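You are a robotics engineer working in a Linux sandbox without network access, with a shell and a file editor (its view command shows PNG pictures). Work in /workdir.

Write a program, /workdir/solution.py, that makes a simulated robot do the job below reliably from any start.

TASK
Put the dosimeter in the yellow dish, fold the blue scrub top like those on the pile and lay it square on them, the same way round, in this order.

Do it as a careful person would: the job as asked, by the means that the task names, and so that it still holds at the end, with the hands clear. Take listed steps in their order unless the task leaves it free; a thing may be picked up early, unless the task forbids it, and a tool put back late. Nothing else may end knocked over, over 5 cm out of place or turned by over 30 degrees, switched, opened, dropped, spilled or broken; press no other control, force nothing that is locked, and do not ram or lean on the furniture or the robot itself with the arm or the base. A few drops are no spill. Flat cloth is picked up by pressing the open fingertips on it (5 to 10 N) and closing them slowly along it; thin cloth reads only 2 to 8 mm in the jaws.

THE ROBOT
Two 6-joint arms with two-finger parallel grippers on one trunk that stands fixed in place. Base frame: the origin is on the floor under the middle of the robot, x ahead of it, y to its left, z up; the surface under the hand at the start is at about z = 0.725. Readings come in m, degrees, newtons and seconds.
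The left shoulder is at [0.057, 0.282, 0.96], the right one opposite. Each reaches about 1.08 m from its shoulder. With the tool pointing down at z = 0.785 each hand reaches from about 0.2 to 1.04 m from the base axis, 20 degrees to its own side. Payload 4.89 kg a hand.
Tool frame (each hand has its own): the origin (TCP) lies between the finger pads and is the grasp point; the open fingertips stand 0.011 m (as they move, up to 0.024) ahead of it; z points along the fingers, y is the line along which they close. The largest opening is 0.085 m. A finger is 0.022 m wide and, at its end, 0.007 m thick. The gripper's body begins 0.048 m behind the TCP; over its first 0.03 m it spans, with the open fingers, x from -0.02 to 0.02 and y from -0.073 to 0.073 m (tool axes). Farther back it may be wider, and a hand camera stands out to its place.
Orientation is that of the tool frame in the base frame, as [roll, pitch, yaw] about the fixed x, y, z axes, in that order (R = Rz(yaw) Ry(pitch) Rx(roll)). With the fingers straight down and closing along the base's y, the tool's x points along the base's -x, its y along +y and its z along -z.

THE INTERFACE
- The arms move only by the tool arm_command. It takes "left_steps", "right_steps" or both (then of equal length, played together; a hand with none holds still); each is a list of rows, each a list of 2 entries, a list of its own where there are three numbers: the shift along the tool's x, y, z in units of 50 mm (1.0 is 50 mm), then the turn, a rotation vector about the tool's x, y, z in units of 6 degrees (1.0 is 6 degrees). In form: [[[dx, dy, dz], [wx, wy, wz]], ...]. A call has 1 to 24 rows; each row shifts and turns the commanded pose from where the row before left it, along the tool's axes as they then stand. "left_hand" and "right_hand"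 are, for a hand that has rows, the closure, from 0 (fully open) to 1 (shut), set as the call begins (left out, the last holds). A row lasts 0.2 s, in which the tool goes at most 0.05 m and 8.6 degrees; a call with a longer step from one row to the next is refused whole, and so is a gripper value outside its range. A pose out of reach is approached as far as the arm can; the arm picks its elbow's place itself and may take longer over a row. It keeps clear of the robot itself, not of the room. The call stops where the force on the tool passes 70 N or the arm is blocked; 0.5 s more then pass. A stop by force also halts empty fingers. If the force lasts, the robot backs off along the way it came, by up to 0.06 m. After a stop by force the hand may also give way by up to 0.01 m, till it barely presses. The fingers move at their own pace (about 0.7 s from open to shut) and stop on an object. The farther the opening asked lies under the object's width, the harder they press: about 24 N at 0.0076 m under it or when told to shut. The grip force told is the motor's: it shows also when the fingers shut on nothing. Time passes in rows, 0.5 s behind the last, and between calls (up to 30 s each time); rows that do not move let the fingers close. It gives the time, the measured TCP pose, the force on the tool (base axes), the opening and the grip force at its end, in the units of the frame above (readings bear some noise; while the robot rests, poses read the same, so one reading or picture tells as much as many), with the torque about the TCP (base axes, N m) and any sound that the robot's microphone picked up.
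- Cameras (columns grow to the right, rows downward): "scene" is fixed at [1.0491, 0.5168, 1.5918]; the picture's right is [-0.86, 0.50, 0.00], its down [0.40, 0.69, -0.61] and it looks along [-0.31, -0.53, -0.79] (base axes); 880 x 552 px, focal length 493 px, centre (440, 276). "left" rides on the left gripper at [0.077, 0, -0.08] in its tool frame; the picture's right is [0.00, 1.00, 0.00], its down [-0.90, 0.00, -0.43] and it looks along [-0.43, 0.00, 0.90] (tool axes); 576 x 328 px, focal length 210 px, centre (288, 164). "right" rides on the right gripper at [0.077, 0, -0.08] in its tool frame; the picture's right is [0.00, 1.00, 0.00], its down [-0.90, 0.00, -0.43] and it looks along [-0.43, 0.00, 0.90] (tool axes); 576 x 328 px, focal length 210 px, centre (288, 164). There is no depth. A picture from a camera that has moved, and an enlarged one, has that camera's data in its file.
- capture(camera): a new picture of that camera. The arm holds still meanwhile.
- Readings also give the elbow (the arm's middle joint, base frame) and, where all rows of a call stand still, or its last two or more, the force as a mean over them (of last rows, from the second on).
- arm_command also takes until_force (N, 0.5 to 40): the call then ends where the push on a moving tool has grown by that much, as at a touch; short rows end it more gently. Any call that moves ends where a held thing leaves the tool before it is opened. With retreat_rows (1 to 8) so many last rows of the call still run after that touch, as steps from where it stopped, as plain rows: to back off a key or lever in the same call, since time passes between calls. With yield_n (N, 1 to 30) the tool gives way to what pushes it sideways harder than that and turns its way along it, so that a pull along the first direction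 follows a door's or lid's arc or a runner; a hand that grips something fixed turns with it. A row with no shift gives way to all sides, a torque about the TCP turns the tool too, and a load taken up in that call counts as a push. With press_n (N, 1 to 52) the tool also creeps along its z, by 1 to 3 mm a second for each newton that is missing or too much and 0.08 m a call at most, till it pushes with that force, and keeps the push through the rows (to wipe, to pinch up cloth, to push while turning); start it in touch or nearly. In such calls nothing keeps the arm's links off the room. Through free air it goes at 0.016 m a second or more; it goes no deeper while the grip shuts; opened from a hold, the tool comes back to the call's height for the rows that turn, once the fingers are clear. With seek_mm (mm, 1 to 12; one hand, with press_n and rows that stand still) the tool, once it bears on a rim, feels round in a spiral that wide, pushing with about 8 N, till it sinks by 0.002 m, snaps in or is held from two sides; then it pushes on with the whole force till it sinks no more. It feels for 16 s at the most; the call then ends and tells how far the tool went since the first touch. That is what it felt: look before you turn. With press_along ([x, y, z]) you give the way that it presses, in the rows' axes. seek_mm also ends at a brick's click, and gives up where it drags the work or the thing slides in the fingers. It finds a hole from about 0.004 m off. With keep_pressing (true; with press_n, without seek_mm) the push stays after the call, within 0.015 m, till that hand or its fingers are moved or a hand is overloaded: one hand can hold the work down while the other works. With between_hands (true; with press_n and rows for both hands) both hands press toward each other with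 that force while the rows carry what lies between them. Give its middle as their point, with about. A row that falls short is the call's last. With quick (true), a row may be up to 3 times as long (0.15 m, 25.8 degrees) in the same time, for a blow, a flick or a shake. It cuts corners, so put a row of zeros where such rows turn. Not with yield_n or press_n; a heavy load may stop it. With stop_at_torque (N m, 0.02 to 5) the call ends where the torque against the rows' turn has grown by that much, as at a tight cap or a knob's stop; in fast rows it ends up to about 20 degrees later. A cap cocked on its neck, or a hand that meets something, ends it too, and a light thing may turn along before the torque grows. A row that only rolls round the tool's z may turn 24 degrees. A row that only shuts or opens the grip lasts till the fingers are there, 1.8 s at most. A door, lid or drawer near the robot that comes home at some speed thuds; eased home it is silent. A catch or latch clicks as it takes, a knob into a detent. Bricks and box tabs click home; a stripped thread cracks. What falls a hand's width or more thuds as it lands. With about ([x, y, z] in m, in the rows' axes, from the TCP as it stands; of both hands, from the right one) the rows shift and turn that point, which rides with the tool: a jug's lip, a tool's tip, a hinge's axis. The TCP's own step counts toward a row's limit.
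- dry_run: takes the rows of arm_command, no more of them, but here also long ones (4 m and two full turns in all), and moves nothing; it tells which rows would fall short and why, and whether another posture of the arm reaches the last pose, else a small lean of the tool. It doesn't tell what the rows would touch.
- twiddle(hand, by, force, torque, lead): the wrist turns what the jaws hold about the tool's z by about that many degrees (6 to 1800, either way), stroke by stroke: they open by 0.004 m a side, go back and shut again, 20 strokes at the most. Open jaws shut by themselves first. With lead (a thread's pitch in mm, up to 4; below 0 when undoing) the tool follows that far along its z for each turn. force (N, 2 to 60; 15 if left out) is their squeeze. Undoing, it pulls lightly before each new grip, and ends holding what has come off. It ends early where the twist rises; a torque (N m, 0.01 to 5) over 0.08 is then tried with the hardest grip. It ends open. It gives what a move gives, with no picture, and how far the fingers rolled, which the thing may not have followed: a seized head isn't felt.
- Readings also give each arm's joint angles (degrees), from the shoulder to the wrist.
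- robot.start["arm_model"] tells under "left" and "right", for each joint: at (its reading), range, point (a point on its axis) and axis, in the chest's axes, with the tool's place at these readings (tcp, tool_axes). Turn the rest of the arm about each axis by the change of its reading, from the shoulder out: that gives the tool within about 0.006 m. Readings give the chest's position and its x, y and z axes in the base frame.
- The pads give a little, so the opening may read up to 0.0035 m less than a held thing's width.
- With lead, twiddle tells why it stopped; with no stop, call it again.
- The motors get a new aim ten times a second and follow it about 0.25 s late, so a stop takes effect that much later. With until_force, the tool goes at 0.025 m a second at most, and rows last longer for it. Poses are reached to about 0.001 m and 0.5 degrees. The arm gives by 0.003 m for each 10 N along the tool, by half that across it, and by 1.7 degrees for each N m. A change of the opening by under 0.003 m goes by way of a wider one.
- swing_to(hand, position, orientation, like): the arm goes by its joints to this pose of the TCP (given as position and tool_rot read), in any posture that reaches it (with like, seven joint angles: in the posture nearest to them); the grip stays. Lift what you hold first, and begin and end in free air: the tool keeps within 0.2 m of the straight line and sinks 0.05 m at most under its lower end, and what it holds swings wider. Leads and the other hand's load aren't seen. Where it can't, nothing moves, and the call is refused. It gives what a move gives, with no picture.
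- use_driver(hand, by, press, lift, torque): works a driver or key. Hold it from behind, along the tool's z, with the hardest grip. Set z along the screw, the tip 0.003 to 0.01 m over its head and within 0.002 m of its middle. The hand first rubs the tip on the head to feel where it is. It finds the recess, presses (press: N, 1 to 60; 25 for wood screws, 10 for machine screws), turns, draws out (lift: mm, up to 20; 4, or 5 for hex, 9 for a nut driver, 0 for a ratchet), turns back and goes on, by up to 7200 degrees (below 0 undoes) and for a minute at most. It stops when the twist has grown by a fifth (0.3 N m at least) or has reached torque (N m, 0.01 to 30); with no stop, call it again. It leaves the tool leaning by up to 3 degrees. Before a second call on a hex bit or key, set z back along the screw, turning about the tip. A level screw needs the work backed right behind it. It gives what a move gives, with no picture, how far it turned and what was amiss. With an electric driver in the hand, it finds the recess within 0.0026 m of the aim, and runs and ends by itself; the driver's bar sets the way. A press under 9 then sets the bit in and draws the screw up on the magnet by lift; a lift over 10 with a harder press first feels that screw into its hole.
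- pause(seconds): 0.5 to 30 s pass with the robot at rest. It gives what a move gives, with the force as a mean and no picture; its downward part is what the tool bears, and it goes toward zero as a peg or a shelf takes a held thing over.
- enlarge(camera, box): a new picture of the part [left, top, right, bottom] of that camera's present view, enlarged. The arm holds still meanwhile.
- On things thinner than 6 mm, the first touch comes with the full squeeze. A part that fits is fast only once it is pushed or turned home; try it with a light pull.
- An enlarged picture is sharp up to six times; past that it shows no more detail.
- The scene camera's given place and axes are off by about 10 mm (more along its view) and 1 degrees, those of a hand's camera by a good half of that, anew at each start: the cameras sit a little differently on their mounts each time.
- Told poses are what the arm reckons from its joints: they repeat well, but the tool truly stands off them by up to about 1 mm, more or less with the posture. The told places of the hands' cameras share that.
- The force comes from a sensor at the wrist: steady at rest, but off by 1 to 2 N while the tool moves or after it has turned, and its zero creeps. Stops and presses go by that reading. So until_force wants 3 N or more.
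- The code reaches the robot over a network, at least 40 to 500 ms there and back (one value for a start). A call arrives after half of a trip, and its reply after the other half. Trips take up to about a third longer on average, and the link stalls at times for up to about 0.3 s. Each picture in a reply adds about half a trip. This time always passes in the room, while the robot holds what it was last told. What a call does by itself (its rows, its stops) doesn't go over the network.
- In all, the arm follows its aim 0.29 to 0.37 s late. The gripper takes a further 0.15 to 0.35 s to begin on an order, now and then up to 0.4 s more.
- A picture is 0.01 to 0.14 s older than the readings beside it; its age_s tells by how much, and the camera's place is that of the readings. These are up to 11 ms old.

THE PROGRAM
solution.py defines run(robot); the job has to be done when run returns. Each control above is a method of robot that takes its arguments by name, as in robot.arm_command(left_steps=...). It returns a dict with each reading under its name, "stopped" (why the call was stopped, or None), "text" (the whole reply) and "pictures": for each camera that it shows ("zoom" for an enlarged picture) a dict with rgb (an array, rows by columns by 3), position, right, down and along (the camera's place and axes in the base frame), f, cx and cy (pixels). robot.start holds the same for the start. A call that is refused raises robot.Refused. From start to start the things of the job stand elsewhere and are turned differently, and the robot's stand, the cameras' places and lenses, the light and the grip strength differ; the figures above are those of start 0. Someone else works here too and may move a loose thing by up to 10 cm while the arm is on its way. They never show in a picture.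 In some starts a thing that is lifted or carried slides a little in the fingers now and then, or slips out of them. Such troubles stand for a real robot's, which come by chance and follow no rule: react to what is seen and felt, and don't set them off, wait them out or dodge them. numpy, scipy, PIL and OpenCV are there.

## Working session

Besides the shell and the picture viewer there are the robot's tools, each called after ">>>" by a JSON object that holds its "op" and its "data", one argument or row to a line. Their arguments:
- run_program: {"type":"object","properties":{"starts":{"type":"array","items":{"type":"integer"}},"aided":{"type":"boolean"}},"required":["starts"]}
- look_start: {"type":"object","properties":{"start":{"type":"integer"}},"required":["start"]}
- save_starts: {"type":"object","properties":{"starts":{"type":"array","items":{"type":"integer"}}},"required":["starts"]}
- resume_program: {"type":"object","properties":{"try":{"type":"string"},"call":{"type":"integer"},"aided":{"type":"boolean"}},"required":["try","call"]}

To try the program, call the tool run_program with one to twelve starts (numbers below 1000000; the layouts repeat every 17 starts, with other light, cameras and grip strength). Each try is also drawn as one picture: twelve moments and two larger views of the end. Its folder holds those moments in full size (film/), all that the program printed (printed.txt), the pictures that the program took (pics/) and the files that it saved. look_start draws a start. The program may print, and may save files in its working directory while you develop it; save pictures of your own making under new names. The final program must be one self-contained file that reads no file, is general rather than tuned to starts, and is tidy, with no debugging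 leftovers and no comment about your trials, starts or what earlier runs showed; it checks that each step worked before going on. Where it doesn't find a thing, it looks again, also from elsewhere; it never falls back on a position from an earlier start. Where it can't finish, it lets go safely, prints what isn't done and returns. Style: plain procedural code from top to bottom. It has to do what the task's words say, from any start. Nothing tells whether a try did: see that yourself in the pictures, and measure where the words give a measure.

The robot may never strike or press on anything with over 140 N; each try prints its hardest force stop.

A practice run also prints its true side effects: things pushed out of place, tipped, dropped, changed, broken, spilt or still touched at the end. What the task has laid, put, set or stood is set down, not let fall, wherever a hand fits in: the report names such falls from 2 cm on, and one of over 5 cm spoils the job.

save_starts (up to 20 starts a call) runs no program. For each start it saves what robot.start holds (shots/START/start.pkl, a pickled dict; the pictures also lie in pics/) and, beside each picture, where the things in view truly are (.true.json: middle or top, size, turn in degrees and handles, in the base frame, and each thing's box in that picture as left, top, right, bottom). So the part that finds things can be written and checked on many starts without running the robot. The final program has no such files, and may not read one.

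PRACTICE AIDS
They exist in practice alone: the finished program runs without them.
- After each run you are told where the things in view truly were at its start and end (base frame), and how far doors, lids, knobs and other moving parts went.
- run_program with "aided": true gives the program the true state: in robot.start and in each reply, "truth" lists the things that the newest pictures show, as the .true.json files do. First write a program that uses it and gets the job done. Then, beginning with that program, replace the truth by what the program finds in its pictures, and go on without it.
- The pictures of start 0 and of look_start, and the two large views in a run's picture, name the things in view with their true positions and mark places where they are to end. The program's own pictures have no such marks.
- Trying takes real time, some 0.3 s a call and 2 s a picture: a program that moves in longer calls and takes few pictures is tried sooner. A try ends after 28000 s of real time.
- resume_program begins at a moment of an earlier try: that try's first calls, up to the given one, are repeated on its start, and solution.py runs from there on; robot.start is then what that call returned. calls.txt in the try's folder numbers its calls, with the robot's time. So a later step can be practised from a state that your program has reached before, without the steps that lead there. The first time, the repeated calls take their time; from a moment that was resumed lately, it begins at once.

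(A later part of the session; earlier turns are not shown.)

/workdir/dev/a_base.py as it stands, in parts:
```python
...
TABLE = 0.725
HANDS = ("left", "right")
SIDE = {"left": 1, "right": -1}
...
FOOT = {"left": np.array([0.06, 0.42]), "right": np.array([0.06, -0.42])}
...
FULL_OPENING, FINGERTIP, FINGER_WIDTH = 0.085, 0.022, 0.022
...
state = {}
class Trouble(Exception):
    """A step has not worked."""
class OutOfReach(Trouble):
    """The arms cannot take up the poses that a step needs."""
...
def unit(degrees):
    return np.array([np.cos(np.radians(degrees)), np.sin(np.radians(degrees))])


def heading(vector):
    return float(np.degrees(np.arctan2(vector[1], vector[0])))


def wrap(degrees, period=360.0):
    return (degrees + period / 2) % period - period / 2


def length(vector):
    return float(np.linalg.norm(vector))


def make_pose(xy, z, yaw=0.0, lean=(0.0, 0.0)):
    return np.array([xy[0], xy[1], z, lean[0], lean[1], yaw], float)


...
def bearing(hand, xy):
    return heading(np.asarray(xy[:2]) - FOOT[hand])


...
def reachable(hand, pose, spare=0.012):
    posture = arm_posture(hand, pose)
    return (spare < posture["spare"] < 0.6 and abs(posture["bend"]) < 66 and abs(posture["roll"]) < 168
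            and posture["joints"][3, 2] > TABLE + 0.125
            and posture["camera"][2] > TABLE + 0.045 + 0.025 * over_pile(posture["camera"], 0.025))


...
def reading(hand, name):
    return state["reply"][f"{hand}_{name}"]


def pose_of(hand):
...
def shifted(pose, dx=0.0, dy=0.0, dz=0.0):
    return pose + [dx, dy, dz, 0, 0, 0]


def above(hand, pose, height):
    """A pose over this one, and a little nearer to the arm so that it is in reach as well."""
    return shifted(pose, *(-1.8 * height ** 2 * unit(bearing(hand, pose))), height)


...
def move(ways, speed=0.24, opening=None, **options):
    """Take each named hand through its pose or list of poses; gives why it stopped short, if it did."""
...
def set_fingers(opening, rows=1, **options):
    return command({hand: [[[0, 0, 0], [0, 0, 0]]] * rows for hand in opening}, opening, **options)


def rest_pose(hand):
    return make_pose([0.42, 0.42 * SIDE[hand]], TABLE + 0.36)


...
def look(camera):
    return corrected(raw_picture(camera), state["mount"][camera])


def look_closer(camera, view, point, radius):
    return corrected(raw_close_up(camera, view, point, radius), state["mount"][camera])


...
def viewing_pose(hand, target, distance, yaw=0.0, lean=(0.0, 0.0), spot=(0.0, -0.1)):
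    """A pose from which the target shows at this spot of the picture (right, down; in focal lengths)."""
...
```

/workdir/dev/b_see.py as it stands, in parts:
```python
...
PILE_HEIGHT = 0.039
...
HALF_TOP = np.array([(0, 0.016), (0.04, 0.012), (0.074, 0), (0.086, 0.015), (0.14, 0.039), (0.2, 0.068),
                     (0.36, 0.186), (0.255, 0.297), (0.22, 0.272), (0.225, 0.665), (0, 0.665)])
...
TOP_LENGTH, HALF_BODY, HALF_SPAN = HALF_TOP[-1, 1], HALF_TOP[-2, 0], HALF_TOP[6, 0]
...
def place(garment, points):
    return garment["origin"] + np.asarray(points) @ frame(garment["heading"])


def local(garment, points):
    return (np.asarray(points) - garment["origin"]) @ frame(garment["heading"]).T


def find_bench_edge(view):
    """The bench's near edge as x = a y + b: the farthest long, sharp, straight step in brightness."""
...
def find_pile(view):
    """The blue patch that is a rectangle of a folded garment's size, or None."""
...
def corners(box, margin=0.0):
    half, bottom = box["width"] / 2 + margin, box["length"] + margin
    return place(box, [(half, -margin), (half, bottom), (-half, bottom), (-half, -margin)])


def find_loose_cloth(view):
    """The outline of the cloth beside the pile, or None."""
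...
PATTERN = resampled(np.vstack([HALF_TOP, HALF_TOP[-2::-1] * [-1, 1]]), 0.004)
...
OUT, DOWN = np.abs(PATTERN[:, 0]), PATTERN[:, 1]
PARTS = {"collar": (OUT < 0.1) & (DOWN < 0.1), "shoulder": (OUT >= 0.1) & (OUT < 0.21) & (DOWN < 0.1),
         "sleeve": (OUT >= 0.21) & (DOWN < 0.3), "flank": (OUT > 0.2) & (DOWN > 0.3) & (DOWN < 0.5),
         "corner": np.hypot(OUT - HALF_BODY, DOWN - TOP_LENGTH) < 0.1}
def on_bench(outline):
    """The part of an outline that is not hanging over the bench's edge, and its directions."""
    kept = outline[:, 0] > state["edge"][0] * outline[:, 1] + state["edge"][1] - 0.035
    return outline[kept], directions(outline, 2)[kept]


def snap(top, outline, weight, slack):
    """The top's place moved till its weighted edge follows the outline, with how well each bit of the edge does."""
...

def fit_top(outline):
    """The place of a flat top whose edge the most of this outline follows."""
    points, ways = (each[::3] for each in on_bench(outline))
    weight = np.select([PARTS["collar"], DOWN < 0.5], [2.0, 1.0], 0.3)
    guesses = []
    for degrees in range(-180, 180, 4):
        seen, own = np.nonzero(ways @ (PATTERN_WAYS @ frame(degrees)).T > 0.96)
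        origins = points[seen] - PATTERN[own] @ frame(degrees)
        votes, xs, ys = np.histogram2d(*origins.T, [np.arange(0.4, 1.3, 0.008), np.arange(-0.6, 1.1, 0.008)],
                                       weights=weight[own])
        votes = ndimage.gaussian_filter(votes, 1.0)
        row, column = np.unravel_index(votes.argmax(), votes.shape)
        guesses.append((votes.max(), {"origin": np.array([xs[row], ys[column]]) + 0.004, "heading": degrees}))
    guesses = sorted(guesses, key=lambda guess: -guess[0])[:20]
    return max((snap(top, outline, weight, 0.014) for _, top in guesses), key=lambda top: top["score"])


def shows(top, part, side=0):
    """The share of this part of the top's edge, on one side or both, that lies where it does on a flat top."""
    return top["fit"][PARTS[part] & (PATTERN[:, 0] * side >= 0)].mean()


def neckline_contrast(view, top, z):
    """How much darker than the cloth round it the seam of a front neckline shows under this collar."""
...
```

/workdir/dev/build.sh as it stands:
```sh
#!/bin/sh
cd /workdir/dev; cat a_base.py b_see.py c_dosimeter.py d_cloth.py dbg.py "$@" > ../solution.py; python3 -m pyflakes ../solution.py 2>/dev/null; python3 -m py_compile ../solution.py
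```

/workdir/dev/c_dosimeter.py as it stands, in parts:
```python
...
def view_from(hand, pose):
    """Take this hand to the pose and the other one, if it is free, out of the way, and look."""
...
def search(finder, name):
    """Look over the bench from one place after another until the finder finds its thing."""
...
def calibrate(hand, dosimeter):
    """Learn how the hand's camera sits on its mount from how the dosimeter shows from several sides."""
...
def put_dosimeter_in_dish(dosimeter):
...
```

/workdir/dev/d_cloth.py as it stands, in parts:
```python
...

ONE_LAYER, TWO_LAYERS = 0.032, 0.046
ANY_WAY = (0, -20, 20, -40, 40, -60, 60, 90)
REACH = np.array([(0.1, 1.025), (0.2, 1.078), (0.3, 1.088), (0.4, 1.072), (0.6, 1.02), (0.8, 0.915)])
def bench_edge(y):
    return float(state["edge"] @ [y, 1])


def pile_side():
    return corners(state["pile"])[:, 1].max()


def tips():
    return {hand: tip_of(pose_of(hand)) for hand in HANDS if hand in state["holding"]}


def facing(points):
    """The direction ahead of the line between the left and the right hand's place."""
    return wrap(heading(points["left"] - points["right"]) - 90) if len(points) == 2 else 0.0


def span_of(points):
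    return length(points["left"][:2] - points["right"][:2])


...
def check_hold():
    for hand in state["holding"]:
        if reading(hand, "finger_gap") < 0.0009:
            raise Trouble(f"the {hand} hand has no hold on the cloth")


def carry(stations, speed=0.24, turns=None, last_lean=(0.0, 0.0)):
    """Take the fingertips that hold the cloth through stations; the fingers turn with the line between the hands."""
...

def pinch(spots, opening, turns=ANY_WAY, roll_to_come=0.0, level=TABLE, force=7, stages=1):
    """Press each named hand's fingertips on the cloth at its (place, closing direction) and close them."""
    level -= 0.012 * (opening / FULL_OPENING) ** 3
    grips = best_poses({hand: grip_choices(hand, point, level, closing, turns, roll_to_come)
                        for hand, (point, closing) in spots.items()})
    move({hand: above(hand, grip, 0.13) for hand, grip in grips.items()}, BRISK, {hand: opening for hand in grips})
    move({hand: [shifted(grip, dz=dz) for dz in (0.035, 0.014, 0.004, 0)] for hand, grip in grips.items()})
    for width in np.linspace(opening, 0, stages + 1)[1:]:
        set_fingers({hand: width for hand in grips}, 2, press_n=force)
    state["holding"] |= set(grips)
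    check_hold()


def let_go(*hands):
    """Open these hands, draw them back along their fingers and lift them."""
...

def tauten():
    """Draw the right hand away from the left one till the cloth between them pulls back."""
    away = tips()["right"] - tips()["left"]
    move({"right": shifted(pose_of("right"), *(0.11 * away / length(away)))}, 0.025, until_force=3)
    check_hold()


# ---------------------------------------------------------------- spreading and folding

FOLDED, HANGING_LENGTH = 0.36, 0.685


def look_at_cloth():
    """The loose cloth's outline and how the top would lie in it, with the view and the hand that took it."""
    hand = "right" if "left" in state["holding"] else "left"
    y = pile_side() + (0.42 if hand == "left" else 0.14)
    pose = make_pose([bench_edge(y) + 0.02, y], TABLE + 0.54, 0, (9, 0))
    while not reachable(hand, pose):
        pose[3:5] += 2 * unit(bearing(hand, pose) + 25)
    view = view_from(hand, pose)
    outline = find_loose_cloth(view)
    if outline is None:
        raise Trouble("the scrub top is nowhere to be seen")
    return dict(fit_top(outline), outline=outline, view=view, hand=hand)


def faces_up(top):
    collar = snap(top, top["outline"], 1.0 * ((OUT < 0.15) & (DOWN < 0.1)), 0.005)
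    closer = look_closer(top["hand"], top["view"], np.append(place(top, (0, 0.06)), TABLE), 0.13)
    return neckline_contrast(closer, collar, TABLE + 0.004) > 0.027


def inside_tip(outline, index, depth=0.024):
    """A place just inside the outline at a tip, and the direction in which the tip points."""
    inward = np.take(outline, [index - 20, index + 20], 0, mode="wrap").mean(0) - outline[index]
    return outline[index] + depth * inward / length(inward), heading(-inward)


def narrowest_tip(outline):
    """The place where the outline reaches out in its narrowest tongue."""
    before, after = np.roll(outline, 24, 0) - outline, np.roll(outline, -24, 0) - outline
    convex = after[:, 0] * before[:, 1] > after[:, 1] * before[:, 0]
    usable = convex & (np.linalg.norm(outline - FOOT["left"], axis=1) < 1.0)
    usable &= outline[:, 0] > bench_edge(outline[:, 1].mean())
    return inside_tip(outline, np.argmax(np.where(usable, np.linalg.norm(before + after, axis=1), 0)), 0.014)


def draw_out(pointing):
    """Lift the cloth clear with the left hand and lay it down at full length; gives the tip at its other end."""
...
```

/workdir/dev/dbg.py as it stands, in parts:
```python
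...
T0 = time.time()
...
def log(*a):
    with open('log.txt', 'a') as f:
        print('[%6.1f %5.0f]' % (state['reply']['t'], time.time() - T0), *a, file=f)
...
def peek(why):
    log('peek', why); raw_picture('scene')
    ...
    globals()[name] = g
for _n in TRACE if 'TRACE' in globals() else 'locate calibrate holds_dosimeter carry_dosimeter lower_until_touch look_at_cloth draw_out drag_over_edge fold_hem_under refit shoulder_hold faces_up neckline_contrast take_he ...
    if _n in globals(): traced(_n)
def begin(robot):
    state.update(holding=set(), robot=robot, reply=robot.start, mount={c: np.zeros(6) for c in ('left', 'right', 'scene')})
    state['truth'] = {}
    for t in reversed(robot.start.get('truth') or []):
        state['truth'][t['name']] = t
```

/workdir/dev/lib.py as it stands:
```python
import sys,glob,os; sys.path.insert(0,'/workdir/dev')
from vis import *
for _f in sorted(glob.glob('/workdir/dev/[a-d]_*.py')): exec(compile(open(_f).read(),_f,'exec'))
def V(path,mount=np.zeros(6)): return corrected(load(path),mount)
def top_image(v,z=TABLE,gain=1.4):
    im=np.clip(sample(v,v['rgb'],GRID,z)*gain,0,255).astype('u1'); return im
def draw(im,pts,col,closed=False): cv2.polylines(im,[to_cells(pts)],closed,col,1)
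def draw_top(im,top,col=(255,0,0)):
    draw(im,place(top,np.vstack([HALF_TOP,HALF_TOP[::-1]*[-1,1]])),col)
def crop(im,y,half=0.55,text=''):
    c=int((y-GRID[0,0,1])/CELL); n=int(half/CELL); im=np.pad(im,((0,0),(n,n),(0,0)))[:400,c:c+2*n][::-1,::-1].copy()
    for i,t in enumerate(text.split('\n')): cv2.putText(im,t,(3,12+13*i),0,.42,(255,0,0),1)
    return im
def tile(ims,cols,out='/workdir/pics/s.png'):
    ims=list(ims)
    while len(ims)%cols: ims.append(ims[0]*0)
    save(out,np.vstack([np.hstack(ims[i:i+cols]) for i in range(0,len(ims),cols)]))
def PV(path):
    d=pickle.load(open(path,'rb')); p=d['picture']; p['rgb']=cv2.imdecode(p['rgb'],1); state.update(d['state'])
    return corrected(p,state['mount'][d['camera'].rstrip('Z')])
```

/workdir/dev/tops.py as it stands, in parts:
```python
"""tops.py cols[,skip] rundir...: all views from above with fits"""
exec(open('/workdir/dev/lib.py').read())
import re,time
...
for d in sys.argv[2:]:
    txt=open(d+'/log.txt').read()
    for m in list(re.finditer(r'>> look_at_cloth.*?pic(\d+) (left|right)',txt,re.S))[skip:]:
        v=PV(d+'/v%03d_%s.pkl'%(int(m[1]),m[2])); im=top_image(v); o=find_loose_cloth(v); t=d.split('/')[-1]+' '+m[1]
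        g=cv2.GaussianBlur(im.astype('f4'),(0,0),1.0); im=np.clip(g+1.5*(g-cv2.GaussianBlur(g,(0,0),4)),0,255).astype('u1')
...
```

```bash
cd /workdir; cp dev/d_cloth.py dev/old4_d_cloth.txt; cp dev/b_see.py dev/old4_b_see.txt; python3 - <<'E'
s=open('/workdir/dev/b_see.py').read()
s=s.replace('''def fit_top(outline):
    """The place of a flat top whose edge the most of this outline follows."""
    points, ways = (each[::3] for each in on_bench(outline))
    weight = np.select([PARTS["collar"], DOWN < 0.5], [2.0, 1.0], 0.3)
    guesses = []
    for degrees in range(-180, 180, 4):''','''def fit_top(outline):
    """The place of a flat top, headed to the right, whose near edge the most of this outline follows."""
    points, ways = (each[::3] for each in on_bench(outline))
    weight = np.select([PARTS["collar"], PATTERN[:, 0] > 0, DOWN < 0.3], [2.0, 0.0, 1.3], 0.4)
    guesses = []
    for degrees in range(-164, -48, 4):''').replace("key=lambda guess: -guess[0])[:20]","key=lambda guess: -guess[0])[:14]")
open('/workdir/dev/b_see.py','w').write(s)
E
cat > /tmp/t2.py <<'E'
exec(open('/workdir/dev/lib.py').read())
import re
ims=[]
for d in sorted(glob.glob('runs/01[012]_*')):
    txt=open(d+'/log.txt').read()
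    for m in list(re.finditer(r'<< draw_out.*?>> look_at_cloth.*?pic(\d+) (left|right)',txt,re.S)):
        v=PV(d+'/v%03d_%s.pkl'%(int(m[1]),m[2])); o=find_loose_cloth(v); top=fit_top(o); im=top_image(v); draw_top(im,top)
        t='%s %s s%.2f h%.0f\n'%(d[5:].replace('_start','.'),m[1],top['score'],top['heading'])+' '.join('%s%.0f'%(p[:3],10*shows(top,p,-1)) for p in PARTS)
        im=cv2.resize(crop(im,pile_side()+.4,.48)[20:340],None,fx=.66,fy=.66,interpolation=cv2.INTER_AREA)
        for i,l in enumerate(t.split('\n')): cv2.putText(im,l,(3,12+190*i),0,.45,(200,0,0),1)
        ims.append(im)
tile(ims,6)
E
python3 /tmp/t2.py
```

```text
(no output)
```

View /workdir/pics/s.png

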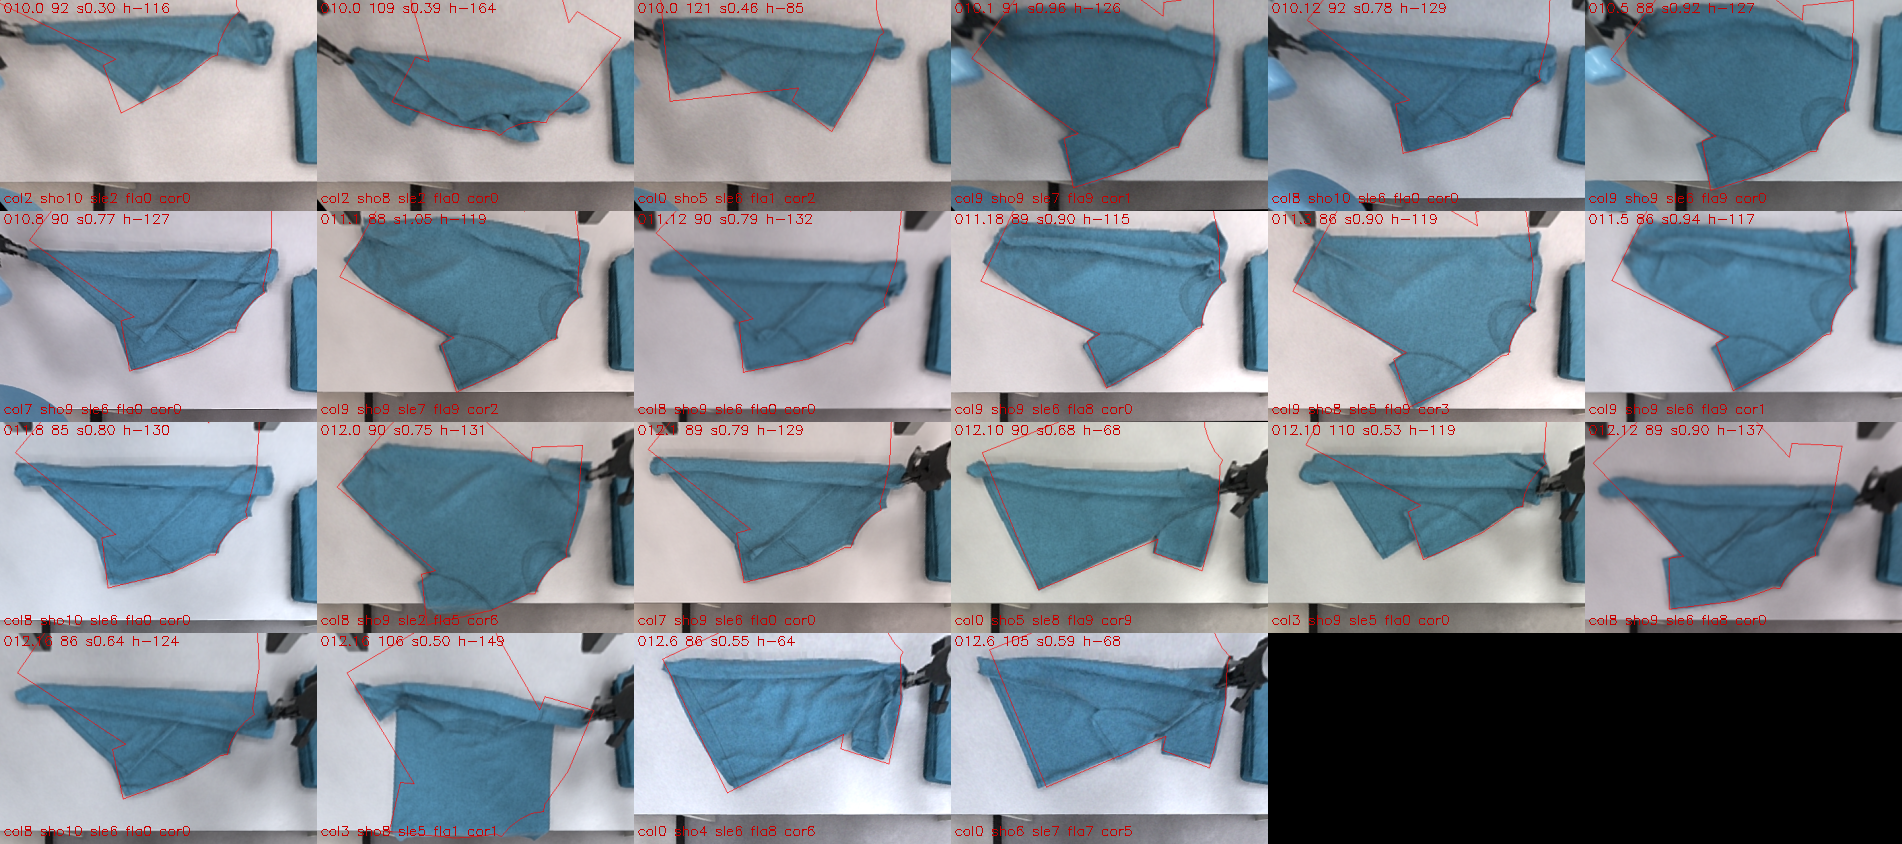

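```bash
cd /workdir; python3 - <<'E'
s=open('/workdir/dev/d_cloth.py').read()
head=s[:s.index('def tauten():')]
head=head.replace("ONE_LAYER, TWO_LAYERS = 0.032, 0.046","NARROW, WIDE = 0.035, 0.06")
head=head.replace("def pinch(spots, opening, turns=ANY_WAY, roll_to_come=0.0, level=TABLE, force=7, stages=1):","def pinch(spots, opening=NARROW, turns=ANY_WAY, roll_to_come=0.0, level=TABLE):")
head=head.replace("""    for width in np.linspace(opening, 0, stages + 1)[1:]:
        set_fingers({hand: width for hand in grips}, 2, press_n=force)""","""    for width in np.linspace(opening, 0, 1 + round(opening / 0.03))[1:]:
        set_fingers({hand: width for hand in grips}, 2, press_n=7)""").replace("ONE_LAYER","NARROW")
tail='''# ---------------------------------------------------------------- spreading and folding

FOLDED = 0.355


def look_at_cloth():
    """The loose cloth's outline, with the view and the hand that took it."""
    hand = "right" if "left" in state["holding"] else "left"
    y = pile_side() + (0.42 if hand == "left" else 0.14)
    pose = make_pose([bench_edge(y) + 0.02, y], TABLE + 0.54, 0, (9, 0))
    while not reachable(hand, pose):
        pose[3:5] += 2 * unit(bearing(hand, pose) + 25)
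    view = view_from(hand, pose)
    outline = find_loose_cloth(view)
    if outline is None:
        raise Trouble("the scrub top is nowhere to be seen")
    return {"outline": outline, "view": view, "hand": hand}


def faces_up(top):
    collar = snap(top, top["outline"], 1.0 * ((OUT < 0.15) & (DOWN < 0.1)), 0.005)
    closer = look_closer(top["hand"], top["view"], np.append(place(top, (0, 0.06)), TABLE), 0.13)
    return neckline_contrast(closer, collar, TABLE + 0.004) > 0.027


def inside_tip(outline, index, depth=0.024):
    """A place just inside the outline at a tip, and the direction in which the tip points."""
    inward = np.take(outline, [index - 20, index + 20], 0, mode="wrap").mean(0) - outline[index]
    return outline[index] + depth * inward / length(inward), heading(-inward)


def tip_toward(outline, degrees):
    """The tip of the outline, on the bench and in the left hand's reach, that lies farthest in this direction."""
    usable = (np.linalg.norm(outline - FOOT["left"], axis=1) < 1.02) & (outline[:, 0] > bench_edge(outline[:, 1]))
    return inside_tip(outline, np.argmax(np.where(usable, outline @ unit(degrees), -np.inf)))


def first_on_cloth(outline, hand, points, depth=0.02):
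    """The first of these points that lies this deep in the outline, on the bench and in the hand's reach."""
    contour = (outline * 1000).astype(np.float32)
    for point in points:
        if (cv2.pointPolygonTest(contour, point * 1000, True) > depth * 1000
                and length(point - FOOT[hand]) < 1.0 and point[0] > bench_edge(point[1]) + 0.02):
            return point
    raise OutOfReach(f"the {hand} hand finds no place to take the top")


def draw_out(pointing):
    """Lift the cloth clear with the left hand and lay it down at full length; gives the tip at its other end."""
    tail, way = np.array([bench_edge(pile_side()) + 0.11, pile_side() + 0.08]), unit(70)
    turn = wrap(70 - pointing)
    if abs(pose_of("left")[5] + turn) > 140:
        turn -= 360 * np.sign(turn)
    carry([{"left": (*(tips()["left"][:2] + tail) / 2, 0.4)}, {"left": (*(tail - 0.08 * way), 0.8)}], 0.33,
          {"left": np.clip(turn, -140 - pose_of("left")[5], 140 - pose_of("left")[5])})
    carry([{"left": (*(tail + 0.44 * way), 0.17)}, {"left": (*(tail + 0.72 * way), 0.02)}])
    outline = look_at_cloth()["outline"]
    return inside_tip(outline, np.argmax(np.linalg.norm(outline - tips()["left"][:2], axis=1)))


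def farthest(hand, y, up):
    """The greatest x that the hand's fingertips get to at this y and this height over the bench."""
    return FOOT[hand][0] + np.sqrt(np.interp(up, *REACH.T) ** 2 - (y - FOOT[hand][1]) ** 2)


def hang_before_bench(up):
    """Lift the cloth till it hangs before the bench, and stretch it between the hands; gives their span."""
    ys = {"right": pile_side() + 0.11, "left": pile_side() + 0.11 + span_of(tips()) - 0.01}
    carry([{hand: (*tip[:2], up / 3) for hand, tip in tips().items()},
           {hand: (bench_edge(y) - 0.12, y, up) for hand, y in ys.items()}], 0.33)
    away = tips()["right"] - tips()["left"]
    move({"right": shifted(pose_of("right"), *(0.14 * away / length(away)))}, 0.03, until_force=3)
    check_hold()
    peek("hang")
    return state["slack"] * span_of(tips())


def drag_over_edge(span, depth):
    """Draw this much of the hanging cloth over the bench's edge, which smooths it, and lower the hands."""
    ys = {"right": pile_side() + 0.065, "left": pile_side() + 0.065 + span}
    first, drawn, last = {}, {}, {}
    for hand, y in ys.items():
        choices = [(bench_edge(y) + depth - 0.7 * (up - 0.03), y, up) for up in np.arange(0.05, 0.5, 0.01)]
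        first[hand] = (bench_edge(y) - 0.04, y, 0.2)
        drawn[hand] = next(point for point in choices if point[0] < farthest(hand, *point[1:]))
        last[hand] = (min(bench_edge(y) + depth, farthest(hand, y, 0) - 0.02), y, 0.015)
    carry([first, drawn, drawn, last])


def drag_flat(span, depth):
    """Draw the hanging cloth over the bench's edge with low hands; gives the middle between them, headed back."""
    y = pile_side() + 0.065
    right = np.array([min(bench_edge(y) + depth, farthest("right", y, 0) - 0.01), y])
    slant = -np.degrees(min(2 * (bench_edge(y) + depth - right[0]), 0.08) / span)
    ends = {"right": right, "left": right + span * unit(90 + slant)}
    way = ends["left"][0] - bench_edge(ends["left"][1])
    carry([{hand: (*(end - back * unit(slant)), up) for hand, end in ends.items()}
           for back, up in ((way + 0.06, 0.12), (way - 0.05, 0.06), (0.04, 0.04), (0, 0.012))])
    return {"origin": sum(tips().values())[:2] / 2, "heading": facing(tips()) + 180}


def near_sleeve(top, hand):
    """The outermost place on the top's near sleeve or shoulder that this hand can pinch, and the way its edge runs."""
    line = [(-out, np.interp(out, *HALF_TOP[2:7].T) + inside)
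            for out in np.arange(0.3, 0.14, -0.01) for inside in (0.02, 0.026, 0.032, 0.038)]
    return first_on_cloth(top["outline"], hand, place(top, line)), top["heading"] + 58


def open_out(tip):
    """Work the cloth until its collar and one sleeve lie flat and face up, the other sleeve in the right hand."""
    pinch({"left": tip})
    pinch({"right": draw_out(tip[1])})
    for _ in range(3):
        drag_over_edge(hang_before_bench(0.6), 0.54)
        let_go("left")
        top = fit_top(look_at_cloth())
        if top["score"] < 0.52:
            break
        if shows(top, "collar", -1) > 0.5 and faces_up(top):
            return top
        too_far = length(place(top, (-0.22, 0.11)) - FOOT["right"]) - 0.97
        if too_far > 0:
            x, y, _ = tips()["right"]
            carry([{"right": (x, y, 0.08)}, {"right": (x, y - 0.03 - 1.5 * too_far, PILE_HEIGHT + 0.025)}])
            top = fit_top(look_at_cloth())
        let_go("right")
        pinch({"left": tip_toward(top["outline"], 80), "right": near_sleeve(top, "right")})
    raise Trouble("the top does not open out")


def spread_from_sleeves(top):
    """Lay the top face down with its hem toward the robot, and take it by the hem's corners."""
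    pinch({"left": near_sleeve(top, "left")})
    span = hang_before_bench(0.62)
    drag_over_edge(span, TOP_LENGTH + 0.055 - np.interp(span / 2, *HALF_TOP[2:7].T))
    let_go(*HANDS)
    outline = look_at_cloth()["outline"]
    ends = {hand: outline[np.argmax(outline @ unit(153 * SIDE[hand]))] for hand in HANDS}
    log("hem", ends, span_of(ends))
    if abs(span_of(ends) - 2 * HALF_BODY) > 0.09:
        raise Trouble("the top's hem does not lie open")
    inward = {hand: unit(facing(ends) - 53 * SIDE[hand]) for hand in HANDS}
    pinch({hand: (first_on_cloth(outline, hand, end + np.outer(np.arange(0.034, 0.06, 0.003), inward[hand]), 0.016),
                  facing(ends) + 90) for hand, end in ends.items()})


def far_edge(top, outline):
    """The top's frame set on the middle of the straight edge that lies about at its origin, and that edge's length."""
    points = local(top, outline)
    edge = points[(np.abs(points[:, 0]) < 0.16) & (np.abs(points[:, 1]) < 0.09)]
    if len(edge) < 100:
        raise Trouble("the top does not lie where it was laid")
    slope, down = np.polyfit(*edge.T, 1)
    top = {"origin": place(top, (0, down)), "heading": top["heading"] + np.degrees(slope)}
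    points = local(top, outline)
    across = points[points[:, 1] > -0.06, 0]
    return dict(top, origin=place(top, ((across.min() + across.max()) / 2, 0)), width=np.ptp(across))


def spread_from_hem():
    """Lay the top's lower part face up and flat, and take it at both ends of the line that it is folded on."""
    hem = drag_flat(hang_before_bench(0.72), 0.43)
    let_go("left")
    outline = look_at_cloth()["outline"]
    hem = far_edge(hem, outline)
    if abs(hem["width"] - 2 * HALF_BODY) > 0.08:
        raise Trouble("the top does not lie flat from its hem")
    for hand in HANDS:
        line = [(-SIDE[hand] * out, FOLDED - TOP_LENGTH) for out in np.arange(0.27, 0.12, -0.003)]
        spot = first_on_cloth(outline, hand, place(hem, line))
        if hand in state["holding"]:
            let_go(hand)
        pinch({hand: (spot, hem["heading"] + state["closing"])})


def fold_in_two():
    """Lay the top face up, collar toward the robot, with its lower part under it; gives its place and its fold's."""
    fold = drag_flat(hang_before_bench(0.43), FOLDED + 0.01)
    let_go(*HANDS)
    seen = look_at_cloth()
    fold = far_edge(fold, seen["outline"])
    points = local(fold, seen["outline"])
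    folded = -points[np.abs(points[:, 0]) < 0.12, 1].min()
    top = dict(seen, origin=place(fold, (0, -folded)), heading=fold["heading"], length=folded)
    snapped = snap(top, seen["outline"], 1.0 * (OUT < 0.19) * (DOWN < 0.1), 0.012)
    log("folded", folded, fold, local(top, snapped["origin"]), snapped["heading"], snapped["score"])
    look_closer("left", seen["view"], np.append(place(top, (0, 0.18)), TABLE), 0.25)
    top["origin"] = place(top, (np.clip(local(top, snapped["origin"])[0], -0.03, 0.03), 0))
    return top, fold


def lay_on_pile(top, fold):
    """Take the top along one of its long fold lines, and lay it on the pile with both sides folded under."""
    pile = state["pile"]
    half = pile["width"] / 2
    spots = {"left": place(fold, (half + 0.01, -0.026)), "right": place(top, (half + 0.01, 0.095))}
    pinch({hand: (spot, top["heading"] + 90) for hand, spot in spots.items()}, WIDE,
          (0, -15, 15, -30, 30, -45, 45), 190, TABLE + 0.002)
    downs = {"left": (pile["length"] + top["length"]) / 2 - 0.026}
    downs["right"] = downs["left"] - span_of(spots)

    def station(along, up):
        return {hand: (*place(pile, (along - half, down)), PILE_HEIGHT + up) for hand, down in downs.items()}

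    flank, end = half + 0.01 + HALF_BODY - WIDE / 2, 2 * half - 0.018
    carry([{hand: (x, y + 0.05, 0.12) for hand, (x, y, _) in tips().items()},
           {hand: (x, y + 0.12, 0.3) for hand, (x, y, _) in tips().items()},
           {hand: (x, y + 0.12, flank + 0.2) for hand, (x, y, _) in tips().items()},
           station(0.23, flank + 0.18)], turns={"right": min(-28 - pose_of("right")[5], 0)})
    peek("hang")
    carry([station(0.23, flank + 0.14), station(0.09, flank + 0.06), station(0.035, flank), station(-0.025, flank - 0.06)], 0.2)
    peek("bottom")
    carry([station(-0.02, flank - 0.085), station(0.02, end - 0.025), station(end / 2, end / 2), station(end - 0.04, 0.045), station(end, 0.022)], 0.2,
          last_lean=45 * unit(pile["heading"] - 90))
    peek("laid")
    let_go(*HANDS)


def put_down():
    """Bring whatever the hands hold over the free part of the bench, lower it and let go."""
    state["holding"] = {hand for hand in state["holding"] if reading(hand, "finger_gap") >= 0.0009}
    for hand in set(HANDS) - state["holding"]:
        move({hand: [above(hand, pose_of(hand), 0.08), rest_pose(hand)]}, opening={hand: FULL_OPENING})
    if state["holding"]:
        if any(tip[2] > TABLE + 0.08 for tip in tips().values()):
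            ys = {hand: pile_side() + 0.3 + 0.15 * SIDE[hand] for hand in state["holding"]}
            carry([{hand: (bench_edge(y) + inward, y, up) for hand, y in ys.items()}
                   for inward, up in ((0, 0.72), (0.2, 0.6), (0.25, 0.05))])
        let_go(*state["holding"])
'''
head=head.replace('''    return float(state["edge"] @ [y, 1])''','''    return state["edge"][0] * y + state["edge"][1]''')
open('/workdir/dev/d_cloth.py','w').write(head+tail)
s=open('/workdir/dev/b_see.py').read()
s=s.replace('''def fit_top(outline):
    """The place of a flat top, headed to the right, whose near edge the most of this outline follows."""
    points, ways = (each[::3] for each in on_bench(outline))''','''def fit_top(seen):
    """The place of a flat top, headed to the right, whose near edge the most of the seen outline follows."""
    points, ways = (each[::3] for each in on_bench(seen["outline"]))''').replace('''    return max((snap(top, outline, weight, 0.014) for _, top in guesses), key=lambda top: top["score"])''','''    return max((snap(seen | top, seen["outline"], weight, 0.014) for _, top in guesses), key=lambda top: top["score"])''')
open('/workdir/dev/b_see.py','w').write(s)
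s=open('/workdir/dev/dbg.py').read()
s=s.replace("fold_hem_under refit shoulder_hold","hang_before_bench drag_flat far_edge fit_top near_sleeve open_out spread_from_sleeves spread_from_hem fold_in_two put_down")
open('/workdir/dev/dbg.py','w').write(s)
E
cat > dev/e10.py <<'E'

def look_at_pile():
    middle = np.append(place(state['pile'], (0, 0.18)), TABLE + PILE_HEIGHT)
    return view_from('right', viewing_pose('right', middle, 0.5, 0, (-8, 0), (0, -0.12)))
def side_views():
    middle = np.append(place(state['pile'], (0, 0.18)), TABLE + PILE_HEIGHT)
    look_closer('right', look_at_pile(), middle, 0.25); look_closer('scene', look('scene'), middle, 0.25)
    log('FINAL', state['truth'].get('blue scrub top'))
def job(robot):
    f = robot.start['pictures']['scene']['f']
    state.update(VAR.get(f, VAR[0]))
    log('variant', f, VAR.get(f))
    state['pile'] = search(find_pile, 'pile')
    dosimeter = calibrate('right', calibrate('left', None))
    put_dosimeter_in_dish(dosimeter)
    state['pile'] = find_pile(look_at_pile())
    state['edge'] = np.array([0, 0.6])
    state['cloth'] = True
    state['edge'] = find_bench_edge(view_from('left', make_pose([0.58, pile_side() + 0.42], TABLE + 0.5, 0, (3, 0))))
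    for attempt in range(3):
        try:
            spread_from_sleeves(open_out(tip_toward(look_at_cloth()['outline'], 130 if attempt else -153)))
            spread_from_hem()
            lay_on_pile(*fold_in_two())
            side_views()
            return
        except Trouble as e:
            log('TROUBLE', traceback.format_exc()); print(e)
            peek('trouble')
            put_down()
            if time.time() - T0 > 900: return
def run(robot):
    begin(robot)
    try:
        job(robot)
    except Exception:
        log(traceback.format_exc())
        print(traceback.format_exc()[-100:])
VAR = {0: dict(slack=0.96, closing=0),
       492.7: dict(slack=0.96, closing=0), 579.6: dict(slack=0.975, closing=0), 472.5: dict(slack=0.96, closing=0),
       649.5: dict(slack=0.975, closing=90), 588.0: dict(slack=0.96, closing=90), 637.9: dict(slack=0.985, closing=0)}
E
sh dev/build.sh e10.py; cat dev/mock.py dev/mock2.py
```

```text
"""Kinematic stand-in for the robot: checks rows and reach, returns the start pictures."""
import sys, pickle, json, numpy as np, importlib.util
from scipy.spatial.transform import Rotation
def load(path='/workdir/solution.py'):
    sp=importlib.util.spec_from_file_location('sol',path); m=importlib.util.module_from_spec(sp); sp.loader.exec_module(m); return m
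class Refused(Exception): pass
class Mock:
    Refused=Refused
    def __init__(s,m,start):
        s.m=m; s.start=pickle.load(open(f'/workdir/shots/{start}/start.pkl','rb'))
        s.start['truth']=sum([json.load(open(f'/workdir/shots/{start}/pics/000_{c}.true.json'))['things'] for c in ('scene','left','right')],[])
        s.r=dict(s.start); s.n=0
    def arm_command(s,**k):
        r=dict(s.r); m=s.m; s.n+=1; lens=set()
        for h in ('left','right'):
            rows=k.get(h+'_steps')
            if not rows:
                assert h+'_hand' not in k; continue
            lens.add(len(rows)); assert len(rows)<=24
            p=np.array(r[h+'_position']); R=Rotation.from_euler('xyz',r[h+'_tool_rot'],degrees=True); bad=None
            for i,(d,w) in enumerate(rows):
                q=3 if k.get('quick') else 1
                assert np.linalg.norm(d)<=1.0*q and np.linalg.norm(w)*6<=8.6*q,(d,w)
                p=p+R.apply(np.array(d)*.05); R=R*Rotation.from_rotvec(np.array(w)*6,degrees=True)
                r[h+'_position']=p.tolist(); r[h+'_tool_rot']=R.as_euler('xyz',degrees=True).tolist()
                old=m.state['reply']; m.state['reply']=r; P=m.pose_of(h); m.state['reply']=old
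                po=m.arm_posture(h,P); j=list(r[h+'_joint angles']); j[-1]=po['roll']; j[0]=po['roll']-m.SIDE[h]*P[5]; r[h+'_joint angles']=j
                if not m.reachable(h,P,0.002): bad=(i,P.round(2).tolist(),{a:np.round(b,3).tolist() for a,b in po.items()})
            if bad: print('  UNREACH',s.n,h,bad)
            if h+'_hand' in k: r[h+'_finger_gap']=max(0.004,0.085*(1-k[h+'_hand']))
        assert len(lens)==1
        r['t']+=0.2*lens.pop()+1.0; r['stopped']=None; s.r=r; return r
    def capture(s,camera): return dict(s.r)
    def pause(s,seconds): s.r=dict(s.r,t=s.r['t']+seconds); return s.r
if __name__=='__main__':
    import warnings; warnings.simplefilter('ignore')
    for st in sys.argv[1:]:
        m=load(); rb=Mock(m,int(st)); print('start',st); m.run(rb); print(' t',rb.r['t'])
"""mock with a crude renderer: flat polygons"""
import sys; sys.path.insert(0,'/workdir/dev')
from mock import *
import cv2,os
os.makedirs('/tmp/mk',exist_ok=True); os.chdir('/tmp/mk'); os.system('rm -f *')
LAY=json.load(open('/workdir/dev/layouts.json'))
class M2(Mock):
    def __init__(s,m,st):
        super().__init__(m,st); s.l=LAY[str(st)]; s.dos=np.array(s.l['dos'][:2]); s.held=None
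    def arm_command(s,**k):
        r=super().arm_command(**k)
        for h in ('left','right'):
            p=np.array(r[h+'_position'])
            if k.get(h+'_hand')==1 and np.linalg.norm(p[:2]-s.dos)<.03: s.held=h; r[h+'_finger_gap']=.031
            elif h+'_hand' in k and s.held==h: s.held=None; s.dos=p[:2]
        return r
    def render(s,cam,box=None):
        if cam=='scene': return s.start['pictures']['scene']
        R=Rotation.from_euler('xyz',s.r[cam+'_tool_rot'],degrees=True).as_matrix(); a=np.radians(25.5)
        p=dict(position=np.array(s.r[cam+'_position'])+R@[.077,0,-.08],right=R@[0,1,0],down=R@[-np.cos(a),0,-np.sin(a)],along=R@[-np.sin(a),0,np.cos(a)],f=210.,cx=288.,cy=164.,rgb=np.full((328,576,3),150,'u1'))
        if box: z=576/(box[2]-box[0]); assert box[0]>=0 and box[2]<=576 and box[1]>=0 and box[3]<=328; p.update(f=210*z,cx=(288-box[0])*z,cy=(164-box[1])*z)
        v=s.m.corrected(p,np.array([.005,-.004,.008,.01,0,.005]))
        def rect(c,w,l,yaw,z,col):
            q=s.m.place({'origin':np.array(c[:2]),'heading':yaw},np.array([(1,1),(1,-1),(-1,-1),(-1,1)])*[w/2,l/2]); q=np.column_stack([q,[z]*4])
            if ((q-v['position'])@v['axes'])[:,2].min()>.02: cv2.fillConvexPoly(p['rgb'],(s.m.to_pixels(v,q)*16).astype('i4'),col,cv2.LINE_AA,4)
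        for yy in np.arange(-.8,.9,.1): rect((s.l['xe']-.1,yy),.11,.2,0,.725,(100,100,100))
        rect(s.l['c'],.286,.36,s.l['yaw'],.76,(40,90,110)); rect(s.l['dish'],.1,.12,20,.747,(200,170,30)); rect(s.l['top'],.2,.2,30,.73,(40,90,110))
        rect(s.dos,.034,.058,30,.742,(20,20,20)); rect(s.dos,.028,.049,30,.742,(200,170,30))
        return p
    def capture(s,camera): return dict(s.r,pictures={camera:s.render(camera)})
    def enlarge(s,camera,box): return dict(s.r,pictures={'zoom':s.render(camera,box)})
for st in sys.argv[1:]:
    m=load(); rb=M2(m,int(st)); print('start',st); m.run(rb); print(' t',rb.r['t'])
```

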